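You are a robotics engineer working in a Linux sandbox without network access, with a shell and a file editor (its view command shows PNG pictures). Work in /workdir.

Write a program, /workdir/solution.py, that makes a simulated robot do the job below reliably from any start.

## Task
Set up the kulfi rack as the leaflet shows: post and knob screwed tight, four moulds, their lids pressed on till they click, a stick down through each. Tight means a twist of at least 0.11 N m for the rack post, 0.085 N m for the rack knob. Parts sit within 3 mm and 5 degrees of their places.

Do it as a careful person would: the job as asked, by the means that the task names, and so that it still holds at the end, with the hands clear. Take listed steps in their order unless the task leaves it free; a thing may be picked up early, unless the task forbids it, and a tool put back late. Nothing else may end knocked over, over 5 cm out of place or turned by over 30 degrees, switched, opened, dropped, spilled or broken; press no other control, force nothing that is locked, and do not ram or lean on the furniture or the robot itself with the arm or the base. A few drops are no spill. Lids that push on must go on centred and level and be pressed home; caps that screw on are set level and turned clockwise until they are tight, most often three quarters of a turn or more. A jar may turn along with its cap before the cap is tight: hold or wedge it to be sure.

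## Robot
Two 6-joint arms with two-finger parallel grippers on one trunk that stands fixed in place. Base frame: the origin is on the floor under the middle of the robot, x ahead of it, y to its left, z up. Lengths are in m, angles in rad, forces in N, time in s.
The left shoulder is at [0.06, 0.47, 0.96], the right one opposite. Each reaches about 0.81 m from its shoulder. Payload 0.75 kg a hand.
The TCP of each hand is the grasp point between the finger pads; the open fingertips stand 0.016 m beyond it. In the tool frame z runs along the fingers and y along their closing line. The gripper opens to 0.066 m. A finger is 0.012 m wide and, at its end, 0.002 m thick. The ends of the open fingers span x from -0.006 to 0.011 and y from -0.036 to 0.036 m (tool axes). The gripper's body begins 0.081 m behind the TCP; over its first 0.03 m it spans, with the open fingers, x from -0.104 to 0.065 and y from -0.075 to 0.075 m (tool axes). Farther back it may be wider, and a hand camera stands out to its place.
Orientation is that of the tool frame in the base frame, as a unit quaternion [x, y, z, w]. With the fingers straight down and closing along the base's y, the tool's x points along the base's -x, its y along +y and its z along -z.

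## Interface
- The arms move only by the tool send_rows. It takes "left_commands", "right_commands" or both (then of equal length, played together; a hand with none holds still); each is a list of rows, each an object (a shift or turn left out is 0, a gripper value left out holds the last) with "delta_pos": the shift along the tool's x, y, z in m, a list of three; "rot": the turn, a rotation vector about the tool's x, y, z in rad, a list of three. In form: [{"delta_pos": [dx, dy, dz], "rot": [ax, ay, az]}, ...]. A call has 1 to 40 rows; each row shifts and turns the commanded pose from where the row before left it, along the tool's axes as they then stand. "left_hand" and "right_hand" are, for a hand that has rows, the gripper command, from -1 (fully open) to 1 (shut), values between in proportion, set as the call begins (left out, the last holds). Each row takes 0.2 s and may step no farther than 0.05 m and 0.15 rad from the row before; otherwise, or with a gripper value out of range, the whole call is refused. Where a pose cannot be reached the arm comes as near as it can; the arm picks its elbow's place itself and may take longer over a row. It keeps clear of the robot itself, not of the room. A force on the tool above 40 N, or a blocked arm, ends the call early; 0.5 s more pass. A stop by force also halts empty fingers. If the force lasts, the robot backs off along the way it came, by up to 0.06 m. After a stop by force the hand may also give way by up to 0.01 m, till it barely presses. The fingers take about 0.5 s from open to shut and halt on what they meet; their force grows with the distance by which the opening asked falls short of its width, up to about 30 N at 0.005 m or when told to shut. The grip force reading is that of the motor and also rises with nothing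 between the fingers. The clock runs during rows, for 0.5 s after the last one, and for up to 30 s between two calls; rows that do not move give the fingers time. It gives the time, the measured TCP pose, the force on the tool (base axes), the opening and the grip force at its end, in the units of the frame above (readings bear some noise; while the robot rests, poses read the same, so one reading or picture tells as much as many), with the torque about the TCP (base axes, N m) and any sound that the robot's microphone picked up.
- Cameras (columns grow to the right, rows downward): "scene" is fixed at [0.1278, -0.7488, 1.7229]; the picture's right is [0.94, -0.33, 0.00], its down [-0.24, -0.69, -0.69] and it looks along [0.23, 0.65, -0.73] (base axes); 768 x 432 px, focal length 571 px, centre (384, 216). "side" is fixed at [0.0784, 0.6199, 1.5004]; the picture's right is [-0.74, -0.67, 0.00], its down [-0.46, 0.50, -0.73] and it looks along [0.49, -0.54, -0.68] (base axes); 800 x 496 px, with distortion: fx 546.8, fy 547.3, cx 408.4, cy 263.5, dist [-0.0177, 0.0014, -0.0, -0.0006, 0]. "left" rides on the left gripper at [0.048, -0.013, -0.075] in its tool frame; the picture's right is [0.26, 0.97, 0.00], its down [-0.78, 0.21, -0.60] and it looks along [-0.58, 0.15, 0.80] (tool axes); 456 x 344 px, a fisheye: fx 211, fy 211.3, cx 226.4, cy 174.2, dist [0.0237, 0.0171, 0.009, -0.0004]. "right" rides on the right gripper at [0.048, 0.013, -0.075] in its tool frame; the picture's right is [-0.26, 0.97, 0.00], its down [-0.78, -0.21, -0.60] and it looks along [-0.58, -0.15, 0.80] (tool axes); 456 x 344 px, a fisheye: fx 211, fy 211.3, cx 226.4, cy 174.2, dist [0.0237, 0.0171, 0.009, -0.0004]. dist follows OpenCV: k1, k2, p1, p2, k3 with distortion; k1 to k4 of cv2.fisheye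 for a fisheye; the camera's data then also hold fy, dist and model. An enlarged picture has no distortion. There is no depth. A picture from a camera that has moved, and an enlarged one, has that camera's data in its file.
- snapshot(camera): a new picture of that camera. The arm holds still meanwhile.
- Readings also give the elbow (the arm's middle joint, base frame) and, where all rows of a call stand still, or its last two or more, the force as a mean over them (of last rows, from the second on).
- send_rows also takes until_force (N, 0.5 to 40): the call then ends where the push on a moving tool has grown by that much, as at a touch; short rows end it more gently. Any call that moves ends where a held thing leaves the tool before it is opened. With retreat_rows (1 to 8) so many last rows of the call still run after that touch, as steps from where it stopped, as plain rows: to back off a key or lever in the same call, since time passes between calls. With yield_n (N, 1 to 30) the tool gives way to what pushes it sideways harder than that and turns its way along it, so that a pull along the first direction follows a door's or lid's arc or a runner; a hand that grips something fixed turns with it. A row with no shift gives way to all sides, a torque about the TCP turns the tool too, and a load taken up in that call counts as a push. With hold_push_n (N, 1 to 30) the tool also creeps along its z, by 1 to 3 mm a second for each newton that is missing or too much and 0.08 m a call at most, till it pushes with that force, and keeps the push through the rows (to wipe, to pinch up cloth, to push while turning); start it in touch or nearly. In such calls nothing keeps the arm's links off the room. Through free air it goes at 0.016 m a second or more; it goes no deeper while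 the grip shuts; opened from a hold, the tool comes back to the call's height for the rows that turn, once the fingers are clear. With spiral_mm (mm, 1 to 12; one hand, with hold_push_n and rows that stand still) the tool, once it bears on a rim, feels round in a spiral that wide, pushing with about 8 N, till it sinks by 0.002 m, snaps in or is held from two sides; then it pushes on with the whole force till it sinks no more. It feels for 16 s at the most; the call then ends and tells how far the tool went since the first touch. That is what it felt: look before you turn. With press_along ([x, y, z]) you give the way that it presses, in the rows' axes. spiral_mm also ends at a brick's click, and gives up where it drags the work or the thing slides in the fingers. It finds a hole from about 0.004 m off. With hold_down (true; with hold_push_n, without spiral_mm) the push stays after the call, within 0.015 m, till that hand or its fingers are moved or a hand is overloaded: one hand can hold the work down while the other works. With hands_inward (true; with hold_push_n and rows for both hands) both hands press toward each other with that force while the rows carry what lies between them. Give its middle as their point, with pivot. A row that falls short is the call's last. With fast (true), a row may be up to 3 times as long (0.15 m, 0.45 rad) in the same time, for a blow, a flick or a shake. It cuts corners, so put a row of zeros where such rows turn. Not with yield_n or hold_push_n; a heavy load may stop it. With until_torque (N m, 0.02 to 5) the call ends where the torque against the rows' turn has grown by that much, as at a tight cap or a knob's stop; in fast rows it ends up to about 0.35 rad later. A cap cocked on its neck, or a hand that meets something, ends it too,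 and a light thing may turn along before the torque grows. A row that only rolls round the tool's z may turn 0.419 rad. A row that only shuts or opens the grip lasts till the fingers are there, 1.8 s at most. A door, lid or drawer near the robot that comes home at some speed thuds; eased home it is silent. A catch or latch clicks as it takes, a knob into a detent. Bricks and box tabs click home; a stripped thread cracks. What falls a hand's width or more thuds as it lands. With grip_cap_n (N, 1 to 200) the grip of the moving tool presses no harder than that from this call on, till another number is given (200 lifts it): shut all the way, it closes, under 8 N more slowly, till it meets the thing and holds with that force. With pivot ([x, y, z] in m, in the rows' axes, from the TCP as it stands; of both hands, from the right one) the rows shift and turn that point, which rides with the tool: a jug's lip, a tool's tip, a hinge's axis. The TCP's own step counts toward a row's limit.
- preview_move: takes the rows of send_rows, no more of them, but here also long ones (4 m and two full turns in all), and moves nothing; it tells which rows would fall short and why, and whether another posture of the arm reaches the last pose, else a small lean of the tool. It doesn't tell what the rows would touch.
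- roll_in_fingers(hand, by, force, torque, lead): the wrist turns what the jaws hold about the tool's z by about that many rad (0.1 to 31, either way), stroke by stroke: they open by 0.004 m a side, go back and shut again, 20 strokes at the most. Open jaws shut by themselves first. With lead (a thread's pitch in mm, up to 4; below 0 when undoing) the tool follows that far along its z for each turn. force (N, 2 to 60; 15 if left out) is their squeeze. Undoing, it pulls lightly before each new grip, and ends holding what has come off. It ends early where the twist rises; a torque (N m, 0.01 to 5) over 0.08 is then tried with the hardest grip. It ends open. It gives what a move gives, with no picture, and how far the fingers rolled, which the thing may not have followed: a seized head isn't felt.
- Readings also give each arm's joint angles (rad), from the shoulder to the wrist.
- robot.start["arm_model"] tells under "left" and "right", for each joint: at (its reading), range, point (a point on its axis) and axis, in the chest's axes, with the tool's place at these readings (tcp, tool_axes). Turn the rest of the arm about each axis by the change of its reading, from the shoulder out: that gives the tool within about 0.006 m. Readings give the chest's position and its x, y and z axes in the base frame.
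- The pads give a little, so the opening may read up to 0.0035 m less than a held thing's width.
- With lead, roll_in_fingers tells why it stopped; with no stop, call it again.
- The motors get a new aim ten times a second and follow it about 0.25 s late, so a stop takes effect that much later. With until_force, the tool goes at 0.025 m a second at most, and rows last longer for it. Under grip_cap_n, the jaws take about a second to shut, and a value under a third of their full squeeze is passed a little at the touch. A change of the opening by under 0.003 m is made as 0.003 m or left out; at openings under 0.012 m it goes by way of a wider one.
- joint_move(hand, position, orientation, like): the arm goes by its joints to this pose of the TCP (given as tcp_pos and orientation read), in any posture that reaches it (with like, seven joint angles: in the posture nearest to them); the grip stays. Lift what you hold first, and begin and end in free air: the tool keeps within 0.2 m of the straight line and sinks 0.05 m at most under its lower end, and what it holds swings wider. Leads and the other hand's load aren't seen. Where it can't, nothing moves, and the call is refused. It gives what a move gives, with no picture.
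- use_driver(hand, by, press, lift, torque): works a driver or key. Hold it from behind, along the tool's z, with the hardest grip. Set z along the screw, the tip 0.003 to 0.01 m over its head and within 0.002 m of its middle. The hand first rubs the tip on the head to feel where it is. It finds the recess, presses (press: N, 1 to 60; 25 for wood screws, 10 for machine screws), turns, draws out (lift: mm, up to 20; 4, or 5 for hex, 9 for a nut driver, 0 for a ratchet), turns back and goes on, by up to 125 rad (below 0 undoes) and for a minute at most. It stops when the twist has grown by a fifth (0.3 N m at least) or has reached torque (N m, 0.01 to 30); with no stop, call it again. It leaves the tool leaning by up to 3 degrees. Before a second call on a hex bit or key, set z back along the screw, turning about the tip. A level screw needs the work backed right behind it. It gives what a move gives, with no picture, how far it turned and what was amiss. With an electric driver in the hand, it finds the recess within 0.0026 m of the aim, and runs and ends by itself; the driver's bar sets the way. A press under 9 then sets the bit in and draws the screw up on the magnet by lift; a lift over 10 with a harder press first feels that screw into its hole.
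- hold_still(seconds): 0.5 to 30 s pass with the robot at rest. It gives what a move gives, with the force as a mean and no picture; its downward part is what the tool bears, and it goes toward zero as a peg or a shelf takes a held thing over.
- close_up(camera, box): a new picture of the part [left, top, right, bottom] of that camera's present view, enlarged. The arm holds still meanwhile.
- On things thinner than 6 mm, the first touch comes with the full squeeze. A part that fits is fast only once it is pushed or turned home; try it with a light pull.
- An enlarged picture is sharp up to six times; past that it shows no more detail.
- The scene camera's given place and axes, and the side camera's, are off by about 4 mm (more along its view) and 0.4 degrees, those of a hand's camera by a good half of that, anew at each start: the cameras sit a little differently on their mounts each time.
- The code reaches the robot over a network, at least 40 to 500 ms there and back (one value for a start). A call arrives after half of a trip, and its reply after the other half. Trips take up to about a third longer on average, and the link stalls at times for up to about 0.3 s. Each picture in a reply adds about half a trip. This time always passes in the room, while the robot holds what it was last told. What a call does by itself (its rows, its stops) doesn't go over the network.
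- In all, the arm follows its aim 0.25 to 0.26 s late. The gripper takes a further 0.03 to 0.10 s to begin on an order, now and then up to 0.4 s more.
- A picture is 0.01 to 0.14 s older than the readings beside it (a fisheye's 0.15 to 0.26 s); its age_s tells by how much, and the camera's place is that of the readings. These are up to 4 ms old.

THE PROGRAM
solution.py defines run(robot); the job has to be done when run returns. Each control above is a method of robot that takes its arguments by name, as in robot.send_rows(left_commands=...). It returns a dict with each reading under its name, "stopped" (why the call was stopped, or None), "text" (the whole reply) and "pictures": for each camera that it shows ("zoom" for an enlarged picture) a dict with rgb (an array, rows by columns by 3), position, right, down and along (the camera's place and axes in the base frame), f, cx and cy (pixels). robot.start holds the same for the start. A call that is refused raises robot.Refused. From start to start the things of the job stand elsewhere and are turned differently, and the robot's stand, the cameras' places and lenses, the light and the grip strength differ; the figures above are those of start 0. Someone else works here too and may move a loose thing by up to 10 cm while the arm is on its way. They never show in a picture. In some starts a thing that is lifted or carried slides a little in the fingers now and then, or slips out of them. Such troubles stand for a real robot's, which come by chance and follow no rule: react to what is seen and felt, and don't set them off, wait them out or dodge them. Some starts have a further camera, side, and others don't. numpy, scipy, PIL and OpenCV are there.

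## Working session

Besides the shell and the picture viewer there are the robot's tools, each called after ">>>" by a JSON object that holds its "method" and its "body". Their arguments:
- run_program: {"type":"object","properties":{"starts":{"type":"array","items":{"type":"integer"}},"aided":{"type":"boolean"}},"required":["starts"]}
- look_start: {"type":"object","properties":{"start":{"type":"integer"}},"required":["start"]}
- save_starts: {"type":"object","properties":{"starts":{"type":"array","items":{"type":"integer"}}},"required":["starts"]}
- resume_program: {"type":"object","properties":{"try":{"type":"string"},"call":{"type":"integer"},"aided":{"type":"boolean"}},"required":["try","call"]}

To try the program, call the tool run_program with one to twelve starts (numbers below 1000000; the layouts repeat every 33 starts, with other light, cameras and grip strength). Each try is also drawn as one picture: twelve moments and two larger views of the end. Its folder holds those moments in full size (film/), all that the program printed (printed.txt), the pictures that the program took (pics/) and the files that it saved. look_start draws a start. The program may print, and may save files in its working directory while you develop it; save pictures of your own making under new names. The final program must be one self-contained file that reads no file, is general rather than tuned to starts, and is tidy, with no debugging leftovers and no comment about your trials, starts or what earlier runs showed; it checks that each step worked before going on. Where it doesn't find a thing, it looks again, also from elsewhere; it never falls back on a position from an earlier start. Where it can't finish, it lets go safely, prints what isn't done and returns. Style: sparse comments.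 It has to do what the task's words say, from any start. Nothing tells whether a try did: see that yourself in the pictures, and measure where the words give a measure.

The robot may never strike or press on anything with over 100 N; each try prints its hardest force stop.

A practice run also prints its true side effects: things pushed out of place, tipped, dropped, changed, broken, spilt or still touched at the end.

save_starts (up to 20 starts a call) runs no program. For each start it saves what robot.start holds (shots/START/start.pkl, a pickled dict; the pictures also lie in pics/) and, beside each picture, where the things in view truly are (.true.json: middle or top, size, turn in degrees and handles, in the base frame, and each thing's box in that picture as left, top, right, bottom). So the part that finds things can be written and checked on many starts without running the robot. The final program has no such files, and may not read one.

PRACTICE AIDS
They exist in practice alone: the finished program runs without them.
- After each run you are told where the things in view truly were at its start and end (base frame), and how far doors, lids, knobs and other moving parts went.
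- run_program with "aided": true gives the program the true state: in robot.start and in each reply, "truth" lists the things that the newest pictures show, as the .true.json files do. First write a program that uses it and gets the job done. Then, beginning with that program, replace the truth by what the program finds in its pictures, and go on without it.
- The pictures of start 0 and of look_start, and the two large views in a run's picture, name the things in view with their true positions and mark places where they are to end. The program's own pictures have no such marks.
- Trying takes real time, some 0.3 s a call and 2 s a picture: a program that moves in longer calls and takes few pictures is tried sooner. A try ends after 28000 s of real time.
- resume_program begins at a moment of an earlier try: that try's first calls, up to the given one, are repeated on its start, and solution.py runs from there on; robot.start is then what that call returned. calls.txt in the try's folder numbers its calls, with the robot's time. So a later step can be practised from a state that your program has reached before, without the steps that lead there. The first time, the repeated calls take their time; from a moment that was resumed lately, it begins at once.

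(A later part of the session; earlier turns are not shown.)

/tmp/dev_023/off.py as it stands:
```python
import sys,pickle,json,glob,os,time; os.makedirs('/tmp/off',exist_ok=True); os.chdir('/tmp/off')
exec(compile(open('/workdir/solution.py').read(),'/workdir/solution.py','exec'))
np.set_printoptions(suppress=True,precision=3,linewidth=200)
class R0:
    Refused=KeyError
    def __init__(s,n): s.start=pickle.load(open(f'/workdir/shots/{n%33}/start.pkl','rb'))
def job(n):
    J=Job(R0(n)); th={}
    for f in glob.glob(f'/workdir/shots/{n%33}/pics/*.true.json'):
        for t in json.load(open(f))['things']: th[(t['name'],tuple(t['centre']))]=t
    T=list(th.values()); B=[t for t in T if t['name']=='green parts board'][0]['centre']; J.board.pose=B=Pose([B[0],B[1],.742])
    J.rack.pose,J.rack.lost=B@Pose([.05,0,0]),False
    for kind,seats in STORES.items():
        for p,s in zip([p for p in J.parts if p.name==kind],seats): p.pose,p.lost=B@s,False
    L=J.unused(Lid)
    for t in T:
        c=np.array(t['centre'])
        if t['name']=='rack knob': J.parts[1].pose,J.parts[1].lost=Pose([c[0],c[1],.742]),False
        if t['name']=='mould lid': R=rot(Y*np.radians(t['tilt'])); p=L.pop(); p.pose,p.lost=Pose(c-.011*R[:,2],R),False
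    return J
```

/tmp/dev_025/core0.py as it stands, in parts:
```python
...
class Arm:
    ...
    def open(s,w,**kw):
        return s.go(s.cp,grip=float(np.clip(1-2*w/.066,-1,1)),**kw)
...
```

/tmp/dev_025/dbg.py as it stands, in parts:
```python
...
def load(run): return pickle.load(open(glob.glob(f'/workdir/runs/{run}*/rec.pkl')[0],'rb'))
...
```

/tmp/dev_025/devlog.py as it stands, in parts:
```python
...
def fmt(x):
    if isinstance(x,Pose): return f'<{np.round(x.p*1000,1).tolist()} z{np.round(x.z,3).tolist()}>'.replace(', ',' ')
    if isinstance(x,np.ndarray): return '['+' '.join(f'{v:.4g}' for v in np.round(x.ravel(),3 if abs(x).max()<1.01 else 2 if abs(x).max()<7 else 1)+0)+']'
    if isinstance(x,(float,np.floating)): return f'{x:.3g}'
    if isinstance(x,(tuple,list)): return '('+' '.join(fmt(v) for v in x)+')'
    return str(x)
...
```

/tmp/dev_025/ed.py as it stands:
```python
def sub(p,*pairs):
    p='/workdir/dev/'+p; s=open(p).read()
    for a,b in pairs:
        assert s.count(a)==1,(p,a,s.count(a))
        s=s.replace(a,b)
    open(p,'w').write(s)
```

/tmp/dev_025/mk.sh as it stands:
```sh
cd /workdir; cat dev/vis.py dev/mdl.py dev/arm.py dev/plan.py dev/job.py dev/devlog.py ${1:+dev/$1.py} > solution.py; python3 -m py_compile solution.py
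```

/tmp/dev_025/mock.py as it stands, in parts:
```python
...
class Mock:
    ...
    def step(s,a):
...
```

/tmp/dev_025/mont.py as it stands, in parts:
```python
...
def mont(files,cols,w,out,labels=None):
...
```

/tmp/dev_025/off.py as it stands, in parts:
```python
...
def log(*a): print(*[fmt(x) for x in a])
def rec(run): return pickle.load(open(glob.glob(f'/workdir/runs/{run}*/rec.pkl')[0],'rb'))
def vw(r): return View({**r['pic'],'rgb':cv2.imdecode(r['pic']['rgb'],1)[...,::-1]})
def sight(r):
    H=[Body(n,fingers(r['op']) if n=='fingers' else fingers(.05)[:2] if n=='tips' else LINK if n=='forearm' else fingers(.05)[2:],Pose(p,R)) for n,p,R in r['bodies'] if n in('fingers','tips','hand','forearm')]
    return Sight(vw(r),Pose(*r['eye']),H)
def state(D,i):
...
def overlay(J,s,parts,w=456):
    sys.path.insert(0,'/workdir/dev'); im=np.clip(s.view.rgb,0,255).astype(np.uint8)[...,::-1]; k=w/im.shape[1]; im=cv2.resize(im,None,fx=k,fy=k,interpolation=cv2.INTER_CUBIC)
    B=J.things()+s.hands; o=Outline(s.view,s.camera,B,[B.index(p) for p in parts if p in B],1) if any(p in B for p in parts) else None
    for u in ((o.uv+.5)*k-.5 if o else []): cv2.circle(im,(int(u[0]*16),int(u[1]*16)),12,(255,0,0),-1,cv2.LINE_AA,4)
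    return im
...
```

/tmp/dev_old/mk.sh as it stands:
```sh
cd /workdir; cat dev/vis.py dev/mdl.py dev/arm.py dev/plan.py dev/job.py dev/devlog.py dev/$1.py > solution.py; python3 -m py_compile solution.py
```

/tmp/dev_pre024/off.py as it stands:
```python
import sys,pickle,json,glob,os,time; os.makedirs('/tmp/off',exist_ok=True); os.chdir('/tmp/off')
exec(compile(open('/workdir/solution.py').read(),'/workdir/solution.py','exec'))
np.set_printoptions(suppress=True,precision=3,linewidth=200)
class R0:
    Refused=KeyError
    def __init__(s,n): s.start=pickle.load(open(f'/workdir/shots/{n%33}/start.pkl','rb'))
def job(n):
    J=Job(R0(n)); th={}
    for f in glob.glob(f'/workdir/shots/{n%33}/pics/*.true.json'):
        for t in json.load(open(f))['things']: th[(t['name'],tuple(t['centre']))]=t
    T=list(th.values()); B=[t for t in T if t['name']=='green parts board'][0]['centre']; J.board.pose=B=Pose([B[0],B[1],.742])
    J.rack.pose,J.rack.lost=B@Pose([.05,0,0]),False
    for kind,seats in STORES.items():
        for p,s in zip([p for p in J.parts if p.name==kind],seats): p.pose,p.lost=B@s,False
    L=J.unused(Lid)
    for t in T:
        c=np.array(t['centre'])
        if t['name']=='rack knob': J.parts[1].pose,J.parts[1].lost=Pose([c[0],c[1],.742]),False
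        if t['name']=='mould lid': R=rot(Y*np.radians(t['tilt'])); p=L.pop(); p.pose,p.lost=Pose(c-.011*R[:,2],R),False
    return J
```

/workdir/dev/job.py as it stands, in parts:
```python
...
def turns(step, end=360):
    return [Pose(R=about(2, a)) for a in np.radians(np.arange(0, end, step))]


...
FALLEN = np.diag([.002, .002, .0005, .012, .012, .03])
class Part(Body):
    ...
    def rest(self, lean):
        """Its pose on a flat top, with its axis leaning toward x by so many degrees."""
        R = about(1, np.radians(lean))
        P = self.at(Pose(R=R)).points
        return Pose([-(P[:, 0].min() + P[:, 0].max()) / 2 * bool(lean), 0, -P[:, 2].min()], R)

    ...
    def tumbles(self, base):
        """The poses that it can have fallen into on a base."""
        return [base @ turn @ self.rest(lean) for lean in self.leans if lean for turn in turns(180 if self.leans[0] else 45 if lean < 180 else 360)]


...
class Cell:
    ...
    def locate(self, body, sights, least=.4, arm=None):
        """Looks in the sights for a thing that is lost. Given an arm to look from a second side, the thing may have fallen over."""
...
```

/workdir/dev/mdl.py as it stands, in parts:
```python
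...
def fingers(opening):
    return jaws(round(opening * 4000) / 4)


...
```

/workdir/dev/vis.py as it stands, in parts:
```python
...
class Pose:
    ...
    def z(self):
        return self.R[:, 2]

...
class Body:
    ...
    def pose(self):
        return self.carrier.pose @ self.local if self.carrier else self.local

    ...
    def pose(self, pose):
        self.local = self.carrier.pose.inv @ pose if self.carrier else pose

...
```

```bash
cd /workdir; cat > /tmp/e.py <<'E'
exec(open('/workdir/dev/ed.py').read())
sub('job.py',
("""        return [base @ turn @ self.rest(lean) for lean in self.leans if lean for turn in turns(180 if self.leans[0] else 45 if lean < 180 else 360)]""",
"""        step = lambda lean: 180 if self.leans[0] else 45 if lean % 180 else 360
        return [base @ turn @ self.rest(lean) for lean in self.leans for turn in turns(step(lean))]"""))
E
python3 /tmp/e.py; sh dev/mk.sh; cat > dev/r1.py <<'E'
# offline test of locate on the drops of a run: r1.py RUNGLOB [kinds] [v]
import sys,re; A=sys.argv[1:]; exec(open('/workdir/dev/off.py').read())
if 'v' not in A: log=lambda *a:None
NAME=dict(post='rack post',knob='rack knob',mould='kulfi mould',lid='mould lid',stick='bamboo stick'); MID=dict(post=.054,knob=.015,mould=-.0342,lid=.011,stick=.0675)
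for d in sorted(glob.glob(f'/workdir/runs/{A[0]}*')):
    L=open(d+'/log.txt').read(); D=pickle.load(open(d+'/rec.pkl','rb')); R=D['rec']
    for m in re.finditer(r'TROUBLE the (\w+) has left the fingers.*?\npic (\d+)',L,re.S):
        kind,i=m[1],int(m[2])
        if kind not in A[1]: continue
        J=state(D,i); lost=[p for p in J.parts if p.lost and p.name==kind]
        if not lost: continue
        p=lost[0]; T=lambda j:[(tuple(t['centre']),t.get('tilt',0)) for t in R[j]['truth'] or [] if t['name']==NAME[kind]]
        known=[q.pose@(Z*MID[kind]) for q in J.parts if q.name==kind and not q.lost]
        new=lambda j:[t for t in T(j) if all(np.linalg.norm(np.array(t[0])-k)>.012 for k in known)]
        true=(new(i) or [None])[0]
        others=[sight(R[j]) for j in range(i+1,min(i+30,len(R))) if 'bodies' in R[j] and not R[j]['zoom'] and true in T(j)]
        J.watch=lambda *a,**k:None; orig=J.second_sight; got=[]
        J.second_sight=lambda arm,b,f,s:(got.append(orig(arm,b,f,others)),got[-1])[1]
        t=time.time(); J.locate(p,[sight(R[i])],.3,J.left)
        c=p.pose@(Z*MID[kind])
        print(d[-7:],i,kind,'true',true,'LOST' if p.lost else f'err {((c-true[0])*1000).round() if true else c.round(3)} lean {np.degrees(np.arccos(p.pose.z[2])):.0f} {"F" if p.doubt is FALLEN else ""}','2nd' if got and got[-1] else '',f'{time.time()-t:.0f}s',flush=True)
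E
export OMP_NUM_THREADS=1; python3 dev/r1.py 025_ post,stick,lid > /tmp/o1 2>&1 & python3 dev/r1.py 025_ knob,mould > /tmp/o2 2>&1; wait; cat /tmp/o1 /tmp/o2
```

```text
_start1 20 post true ((0.376, 0.132, 0.766), 108) err [ 5. 18. -9.] lean 86 F  3s
_start1 181 stick true ((0.588, -0.365, 0.784), 90) LOST  1s
_start1 218 stick true ((0.588, -0.365, 0.784), 90) err [ 28. -57. -27.] lean 91 F  1s
start13 10 lid true ((0.369, -0.178, 0.753), 0) err [-2. -4. -0.] lean 0   0s
start13 13 lid true ((0.369, -0.177, 0.753), 0) err [-2. -4. -0.] lean 0   0s
start13 24 post true ((0.356, 0.021, 0.765), 107) err [ 273. -240.   -6.] lean 88 F  3s
start13 167 lid true ((0.401, -0.413, 0.753), 0) err [-2. -6.  0.] lean 0  2nd 0s
start13 170 lid true ((0.399, -0.414, 0.753), 0) err [-2. -7. -0.] lean 0  2nd 0s
start13 173 lid true ((0.397, -0.413, 0.753), 0) err [-2. -6. -0.] lean 0  2nd 0s
start13 214 stick true ((0.642, -0.329, 0.744), 90) err [ 27. -33.  -9.] lean 91 F  2s
start13 233 stick true ((0.625, -0.405, 0.744), 90) err [-6. -4.  6.] lean 91 F  1s
start14 21 post true ((0.219, 0.121, 0.752), 86) err [ -7. -10.  -4.] lean 103 F  1s
tart144 13 post true ((0.329, 0.061, 0.01), 86) LOST  1s
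start16 13 post true ((0.31, 0.213, 0.752), 87) err [ 6.  2. -0.] lean 86 F 2nd 3s
start16 116 lid true ((0.48, -0.352, 0.753), 0) err [ 4.  2. -0.] lean 0  2nd 0s
start17 140 lid true ((0.315, -0.244, 0.753), 0) err [ 5.  5. -0.] lean 0  2nd 0s
start17 194 stick true ((0.52, -0.234, 0.744), 90) err [7. 6. 0.] lean 89 F 2nd 2s
start17 251 stick true ((0.479, -0.27, 0.809), 0) err [3. 7. 0.] lean 2   0s
_start4 10 lid true ((0.297, -0.159, 0.753), 0) err [ 1. -7. -0.] lean 0   0s
_start4 187 stick true ((0.456, -0.226, 0.765), 108) err [ 37. -14.   1.] lean 95 F  1s
_start4 218 stick true ((0.456, -0.227, 0.765), 108) err [  73. -101.   44.] lean 1   0s
start42 12 lid true ((0.384, -0.143, 0.753), 0) err [ 5. -0. -0.] lean 0   0s
start42 141 lid true ((0.381, -0.302, 0.753), 0) err [ 5. -0. -0.] lean 0  2nd 0s
start42 160 lid true ((0.455, -0.365, 0.753), 0) err [ 5. -1. -0.] lean 0  2nd 0s
start42 164 lid true ((0.446, -0.316, 0.753), 180) err [ 6. -1. -2.] lean 176 F 2nd 1s
start53 13 post true ((0.254, 0.18, 0.796), 0) err [ 129. -325.   54.] lean 103 F  1s
start62 196 stick true ((0.494, -0.19, 0.747), 88) err [ -4. -15.  24.] lean 96 F  1s
start62 222 stick true ((0.494, -0.19, 0.747), 88) err [  28. -135.   62.] lean 3   0s
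start62 277 stick true ((0.484, -0.206, 0.744), 90) err [ -8. 568. -10.] lean 88 F  2s
_start7 10 lid true ((0.363, -0.179, 0.753), 0) err [-2. 15. -0.] lean 0  2nd 0s
_start7 145 lid true ((0.329, -0.331, 0.753), 0) err [-3. 12. -0.] lean 0  2nd 0s
_start7 184 stick true ((0.579, -0.3, 0.809), 0) err [ 30.  12. -58.] lean 90 F  1s
_start7 224 stick true ((0.421, -0.099, 0.827), 3) err [ 153. -257.  -18.] lean 3   0s
_start7 227 stick true ((0.421, -0.099, 0.827), 3) err [ 155. -294.  -17.] lean 1   0s
_start7 230 stick true ((0.421, -0.099, 0.827), 3) err [ 153. -296.  -18.] lean 3   0s
_start7 271 stick true ((0.418, -0.1, 0.827), 3) err [ 192. -188.  -79.] lean 88 F  1s
_start8 20 post true ((0.363, 0.179, 0.765), 107) err [58. 34. -7.] lean 75 F  2s
_start1 43 knob true ((0.586, 0.249, 0.757), 0) err [-0. -1.  0.] lean 0  2nd 0s
_start1 62 mould true ((0.501, 0.255, 0.772), 90) err [-2. -1. -2.] lean 89 F  1s
_start1 74 mould true ((0.499, 0.18, 0.772), 90) err [-0. -1. -1.] lean 90 F  1s
_start1 91 mould true ((0.51, 0.107, 0.777), 86) err [-0.  0. -1.] lean 86 F 2nd 2s
start13 67 knob true ((0.344, 0.231, 0.758), 60) err [-3. -4. -0.] lean 59 F  0s
start13 92 mould true ((0.496, 0.255, 0.773), 90) err [-2. -5. -1.] lean 89 F  2s
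start13 104 mould true ((0.495, 0.18, 0.773), 90) err [-1. -5. -1.] lean 88 F  1s
start13 107 mould true ((0.506, 0.179, 0.772), 95) err [ 11. -12. -19.] lean 83 F  1s
start14 10 knob true ((0.266, -0.069, 0.757), 0) err [1. 2. 0.] lean 0  2nd 0s
start16 42 knob true ((0.272, -0.03, 0.757), 0) err [ 2.  1. -0.] lean 0   0s
start16 87 mould true ((0.447, 0.155, 0.773), 90) err [ 3.  2. -1.] lean 90 F  1s
start16 90 mould true ((0.456, 0.155, 0.771), 92) err [ 20.  -8. -23.] lean 78 F  1s
start17 43 knob true ((0.271, 0.023, 0.758), 60) err [ 5.  7. -0.] lean 58 F  0s
start17 68 mould true ((0.391, 0.355, 0.774), 90) err [ 7.  7. -3.] lean 91 F  2s
start17 80 mould true ((0.396, 0.28, 0.773), 90) err [ 8.  6. -1.] lean 89 F  2s
start17 92 mould true ((0.399, 0.205, 0.772), 90) err [ 7.  6. -1.] lean 90 F  2s
_start4 37 knob true ((0.251, 0.272, 0.757), 0) err [ 1. -8.  0.] lean 0  2nd 0s
_start4 62 mould true ((0.445, 0.305, 0.773), 90) err [ 2. -7.  2.] lean 90   0s
start42 50 knob true ((0.374, 0.113, 0.757), 0) err [ 5. -2. -0.] lean 0  2nd 0s
start42 71 mould true ((0.544, 0.205, 0.774), 90) err [ 6. -1.  1.] lean 90  2nd 0s
start42 84 mould true ((0.528, -0.02, 0.778), 82) err [ 6.  3. -4.] lean 83 F  1s
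start42 87 mould true ((0.528, -0.02, 0.778), 82) err [ 38. 226. -23.] lean 90 F 2nd 3s
start62 44 knob true ((0.637, 0.221, 0.746), 60) err [-2. -4.  0.] lean 59 F 2nd 3s
start62 69 mould true ((0.453, 0.305, 0.771), 90) err [-1. -3. -1.] lean 90 F  1s
start62 81 mould true ((0.451, 0.23, 0.772), 90) err [-1. -3. -2.] lean 89 F  1s
start62 84 mould true ((0.467, 0.23, 0.769), 92) err [-2. -3. -1.] lean 91 F  2s
start62 110 mould true ((0.487, 0.007, 0.76), 78) err [-0. -1. -2.] lean 83 F  1s
start62 113 mould true ((0.499, -0.007, 0.76), 78) err [-1. -3. -5.] lean 71 F  1s
start62 116 mould true ((0.502, -0.01, 0.76), 78) err [-3.  3. -7.] lean 83 F  1s
_start7 42 knob true ((0.35, 0.236, 0.758), 60) err [-0. 13. -0.] lean 59 F 2nd 1s
_start7 61 mould true ((0.486, 0.03, 0.775), 90) err [ 41. 243.   0.] lean 102 F  3s
_start7 99 mould true ((0.489, 0.03, 0.774), 90) err [-1. 13.  1.] lean 90   0s
```

```bash
cd /workdir; cat > dev/r2.py <<'E'
# r2.py kind run:i ... : single-view locate with log and overlay
import sys,re; A=sys.argv[1:]; exec(open('/workdir/dev/off.py').read()); ims=[];lab=[]
def log(*a):
    if a[0].strip()=='found' and a[2]>.25 or a[0].strip()=='refine' and max(a[4])>.28: print('   ',*[fmt(x) for x in a[:4]],max(a[4]) if len(a)>4 else '')
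for a in A:
    kind,run,i=a.split(':'); i=int(i); D=rec(run+'/'); J=state(D,i); p=[p for p in J.parts if p.lost and p.name==kind][0]; J.watch=lambda *a,**k:None
    print(a); s=sight(D['rec'][i]); J.locate(p,[s],.3,J.left); ims.append(overlay(J,s,[p],520)); lab.append(a)
mont(ims,3,520,'/tmp/a.png',lab)
E
sed -i "s#f'/workdir/runs/{run}\*/rec.pkl'#f'/workdir/runs/{run}'+('' if run.endswith('/') else '*/')+'rec.pkl'#" dev/off.py
OMP_NUM_THREADS=1 python3 dev/r2.py post:025_start13:24 post:025_start8:20 post:025_start1:20 stick:025_start1:181 stick:025_start4:187 stick:025_start62:196 stick:025_start62:277 stick:025_start7:184 stick:025_start13:214 | cut -c1-100
```

```text
post:025_start13:24
      found post 0.643 <[367.0 65.1 748.5] z[-0.13 -0.989 0.07]> 
      refine 1 post <[363.5 61.5 736.1] z[-0.132 -0.932 0.339]> 0.47
      found post 0.457 <[361.0 23.1 748.5] z[-0.13 -0.989 0.07]> 
      refine 1 post <[359.0 21.7 747.6] z[-0.075 -0.947 0.314]> 0.37
      found post 0.399 <[634.1 -165.8 748.5] z[-0.13 -0.989 0.07]> 
      refine 1 post <[637.1 -165.7 756.8] z[-0.153 -0.988 0.038]> 0.62
post:025_start8:20
      found post 0.684 <[313.3 186.5 748.5] z[0.998 0.002 0.07]> 
      refine 1 post <[318.2 189.8 759.1] z[0.961 -0.059 -0.271]> 0.34
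      found post 0.418 <[470.9 228.9 748.5] z[-0.863 -0.501 0.07]> 
      refine 1 post <[470.0 231.6 744.2] z[-0.907 -0.34 0.251]> 0.38
      found post 0.388 <[379.2 186.7 748.5] z[-0.998 -0.002 0.07]> 
      refine 1 post <[382.3 187.8 767.8] z[-0.983 0.031 -0.182]> 0.35
post:025_start1:20
      found post 0.558 <[390.6 159.0 748.5] z[-0.381 -0.922 0.07]> 
      refine 1 post <[353.7 63.0 733.7] z[0.348 0.898 0.27]> 0.37
      found post 0.536 <[364.3 101.3 748.5] z[0.381 0.922 0.07]> 
      refine 1 post <[367.2 98.3 752.9] z[0.257 0.964 0.073]> 0.45
      found post 0.535 <[532.5 -21.7 748.5] z[0.989 -0.13 0.07]> 
      found post 0.565 <[467.9 -187.5 844.0] z[-0.698 0.712 0.07]> 
      refine 1 post <[392.9 -108.8 870.1] z[0.634 -0.757 -0.159]> 0.34
      found post 0.565 <[420.3 -44.3 844.3] z[-0.141 -0.988 0.066]> 
      refine 1 post <[430.9 -50.6 849.1] z[-0.145 -0.969 0.199]> 0.36
      found post 0.552 <[349.6 -186.3 843.6] z[0.712 0.698 0.074]> 
      refine 1 post <[351.7 -204.4 827.9] z[0.708 0.684 0.174]> 0.42
stick:025_start1:181
      found stick 0.264 <[720.4 -373.1 744.5] z[-0.966 0.258 -0.0]> 
stick:025_start4:187
      found stick 0.605 <[563.9 -246.6 744.5] z[-0.991 0.131 -0.0]> 
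      refine 1 stick <[559.2 -250.7 759.6] z[-0.983 0.16 0.088]> 0.69
stick:025_start62:196
      found stick 0.448 <[551.2 -238.3 744.5] z[-0.791 0.612 -0.0]> 
      refine 1 stick <[546.1 -241.8 764.7] z[-0.828 0.552 0.099]> 0.6
stick:025_start62:277
      found stick 0.392 <[402.3 367.3 744.5] z[1.0 -0.004 0.0]> 
      refine 1 stick <[409.0 361.0 731.7] z[0.999 0.012 0.035]> 0.69
stick:025_start7:184
      found stick 0.41 <[609.4 -353.0 744.5] z[0.003 1.0 0.0]> 
      refine 1 stick <[610.8 -355.1 751.0] z[-0.025 1.0 -0.006]> 0.68
stick:025_start13:214
      found stick 0.41 <[683.8 -378.1 744.5] z[-0.707 0.707 0.0]> 
      refine 1 stick <[679.3 -379.1 740.6] z[-0.72 0.65 0.245]> 0.46
      found stick 0.407 <[716.8 -411.1 744.5] z[-0.707 0.707 0.0]> 
      refine 1 stick <[715.9 -410.6 734.1] z[-0.698 0.716 0.02]> 0.48
```

View /tmp/a.png

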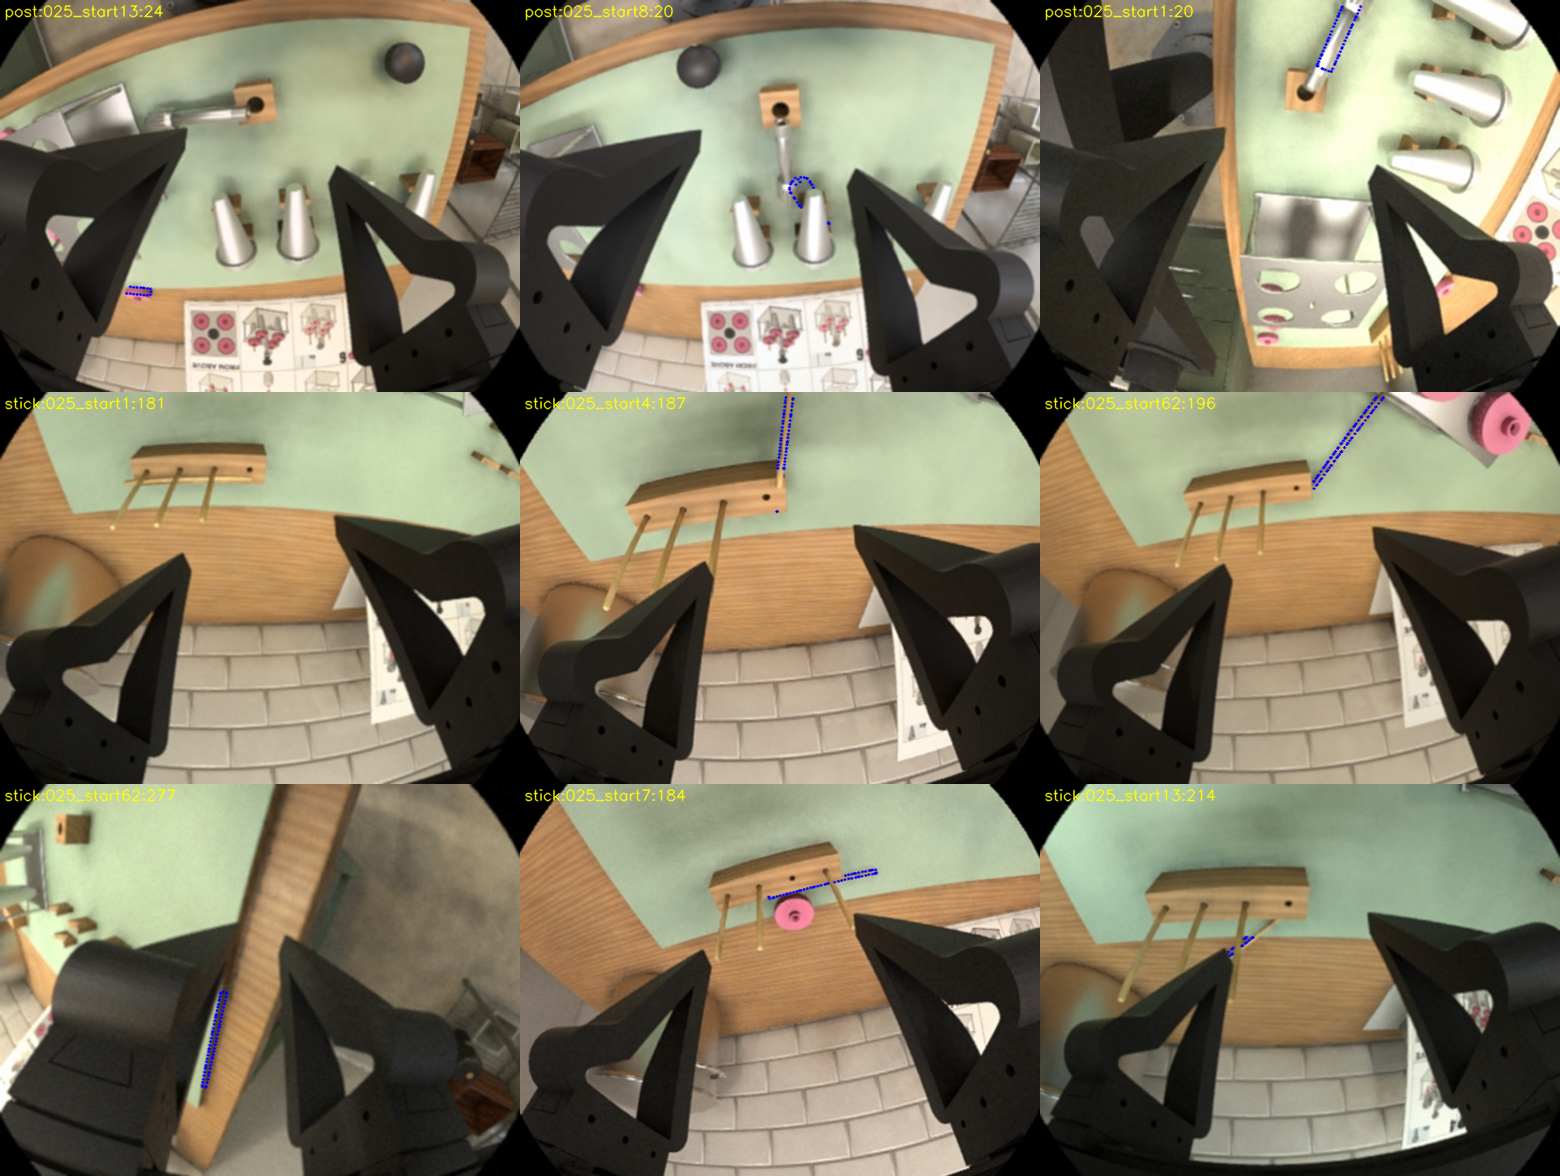

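```bash
cd /workdir; ls; ls dev; wc -l dev/*.py solution.py; cat dev/mk.sh
```

```text
__pycache__
dev
out
pics
runs
shots
solution.py
start0
arm.py
bundle.py
core0.py
ctx.sh
dbg.py
devlog.py
drops.py
e1.py
e2.py
e3.py
e4.py
e5.py
e6.py
e7.py
e8.py
ed.py
f1.py
f2.py
fr.py
g1.py
g2.py
g3.py
geo.py
job.py
k1.py
k2.py
k3.py
lg.sh
m.py
mdl.py
mk.sh
mock.py
mockall.sh
mont.py
off.py
out
plan.py
plot.py
r1.py
r2.py
s1.py
s2.py
slides.py
st.py
stop.py
summ.py
t1.py
t2.py
t3.py
t4.py
t5.py
t6.py
t7.py
t8.py
t9.py
top.py
vis.py
   257 dev/arm.py
    29 dev/bundle.py
    54 dev/core0.py
    49 dev/dbg.py
    32 dev/devlog.py
    12 dev/drops.py
    16 dev/e1.py
    23 dev/e2.py
    29 dev/e3.py
    21 dev/e4.py
    35 dev/e5.py
    22 dev/e6.py
     9 dev/e7.py
    44 dev/e8.py
     6 dev/ed.py
     9 dev/f1.py
    69 dev/f2.py
     8 dev/fr.py
    20 dev/g1.py
     9 dev/g2.py
    10 dev/g3.py
    52 dev/geo.py
  1064 dev/job.py
    12 dev/k1.py
    23 dev/k2.py
    11 dev/k3.py
    12 dev/m.py
    49 dev/mdl.py
   119 dev/mock.py
    15 dev/mont.py
    47 dev/off.py
    61 dev/plan.py
    13 dev/plot.py
    21 dev/r1.py
     8 dev/r2.py
    16 dev/s1.py
    21 dev/s2.py
    18 dev/slides.py
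    26 dev/st.py
     1 dev/stop.py
    12 dev/summ.py
    12 dev/t1.py
    28 dev/t2.py
    10 dev/t3.py
    16 dev/t4.py
    13 dev/t5.py
    15 dev/t6.py
    30 dev/t7.py
    14 dev/t8.py
    20 dev/t9.py
    13 dev/top.py
   488 dev/vis.py
  1951 solution.py
  4974 total
cd /workdir; cat dev/vis.py dev/mdl.py dev/arm.py dev/plan.py dev/job.py dev/devlog.py ${1:+dev/$1.py} > solution.py; python3 -m py_compile solution.py
```

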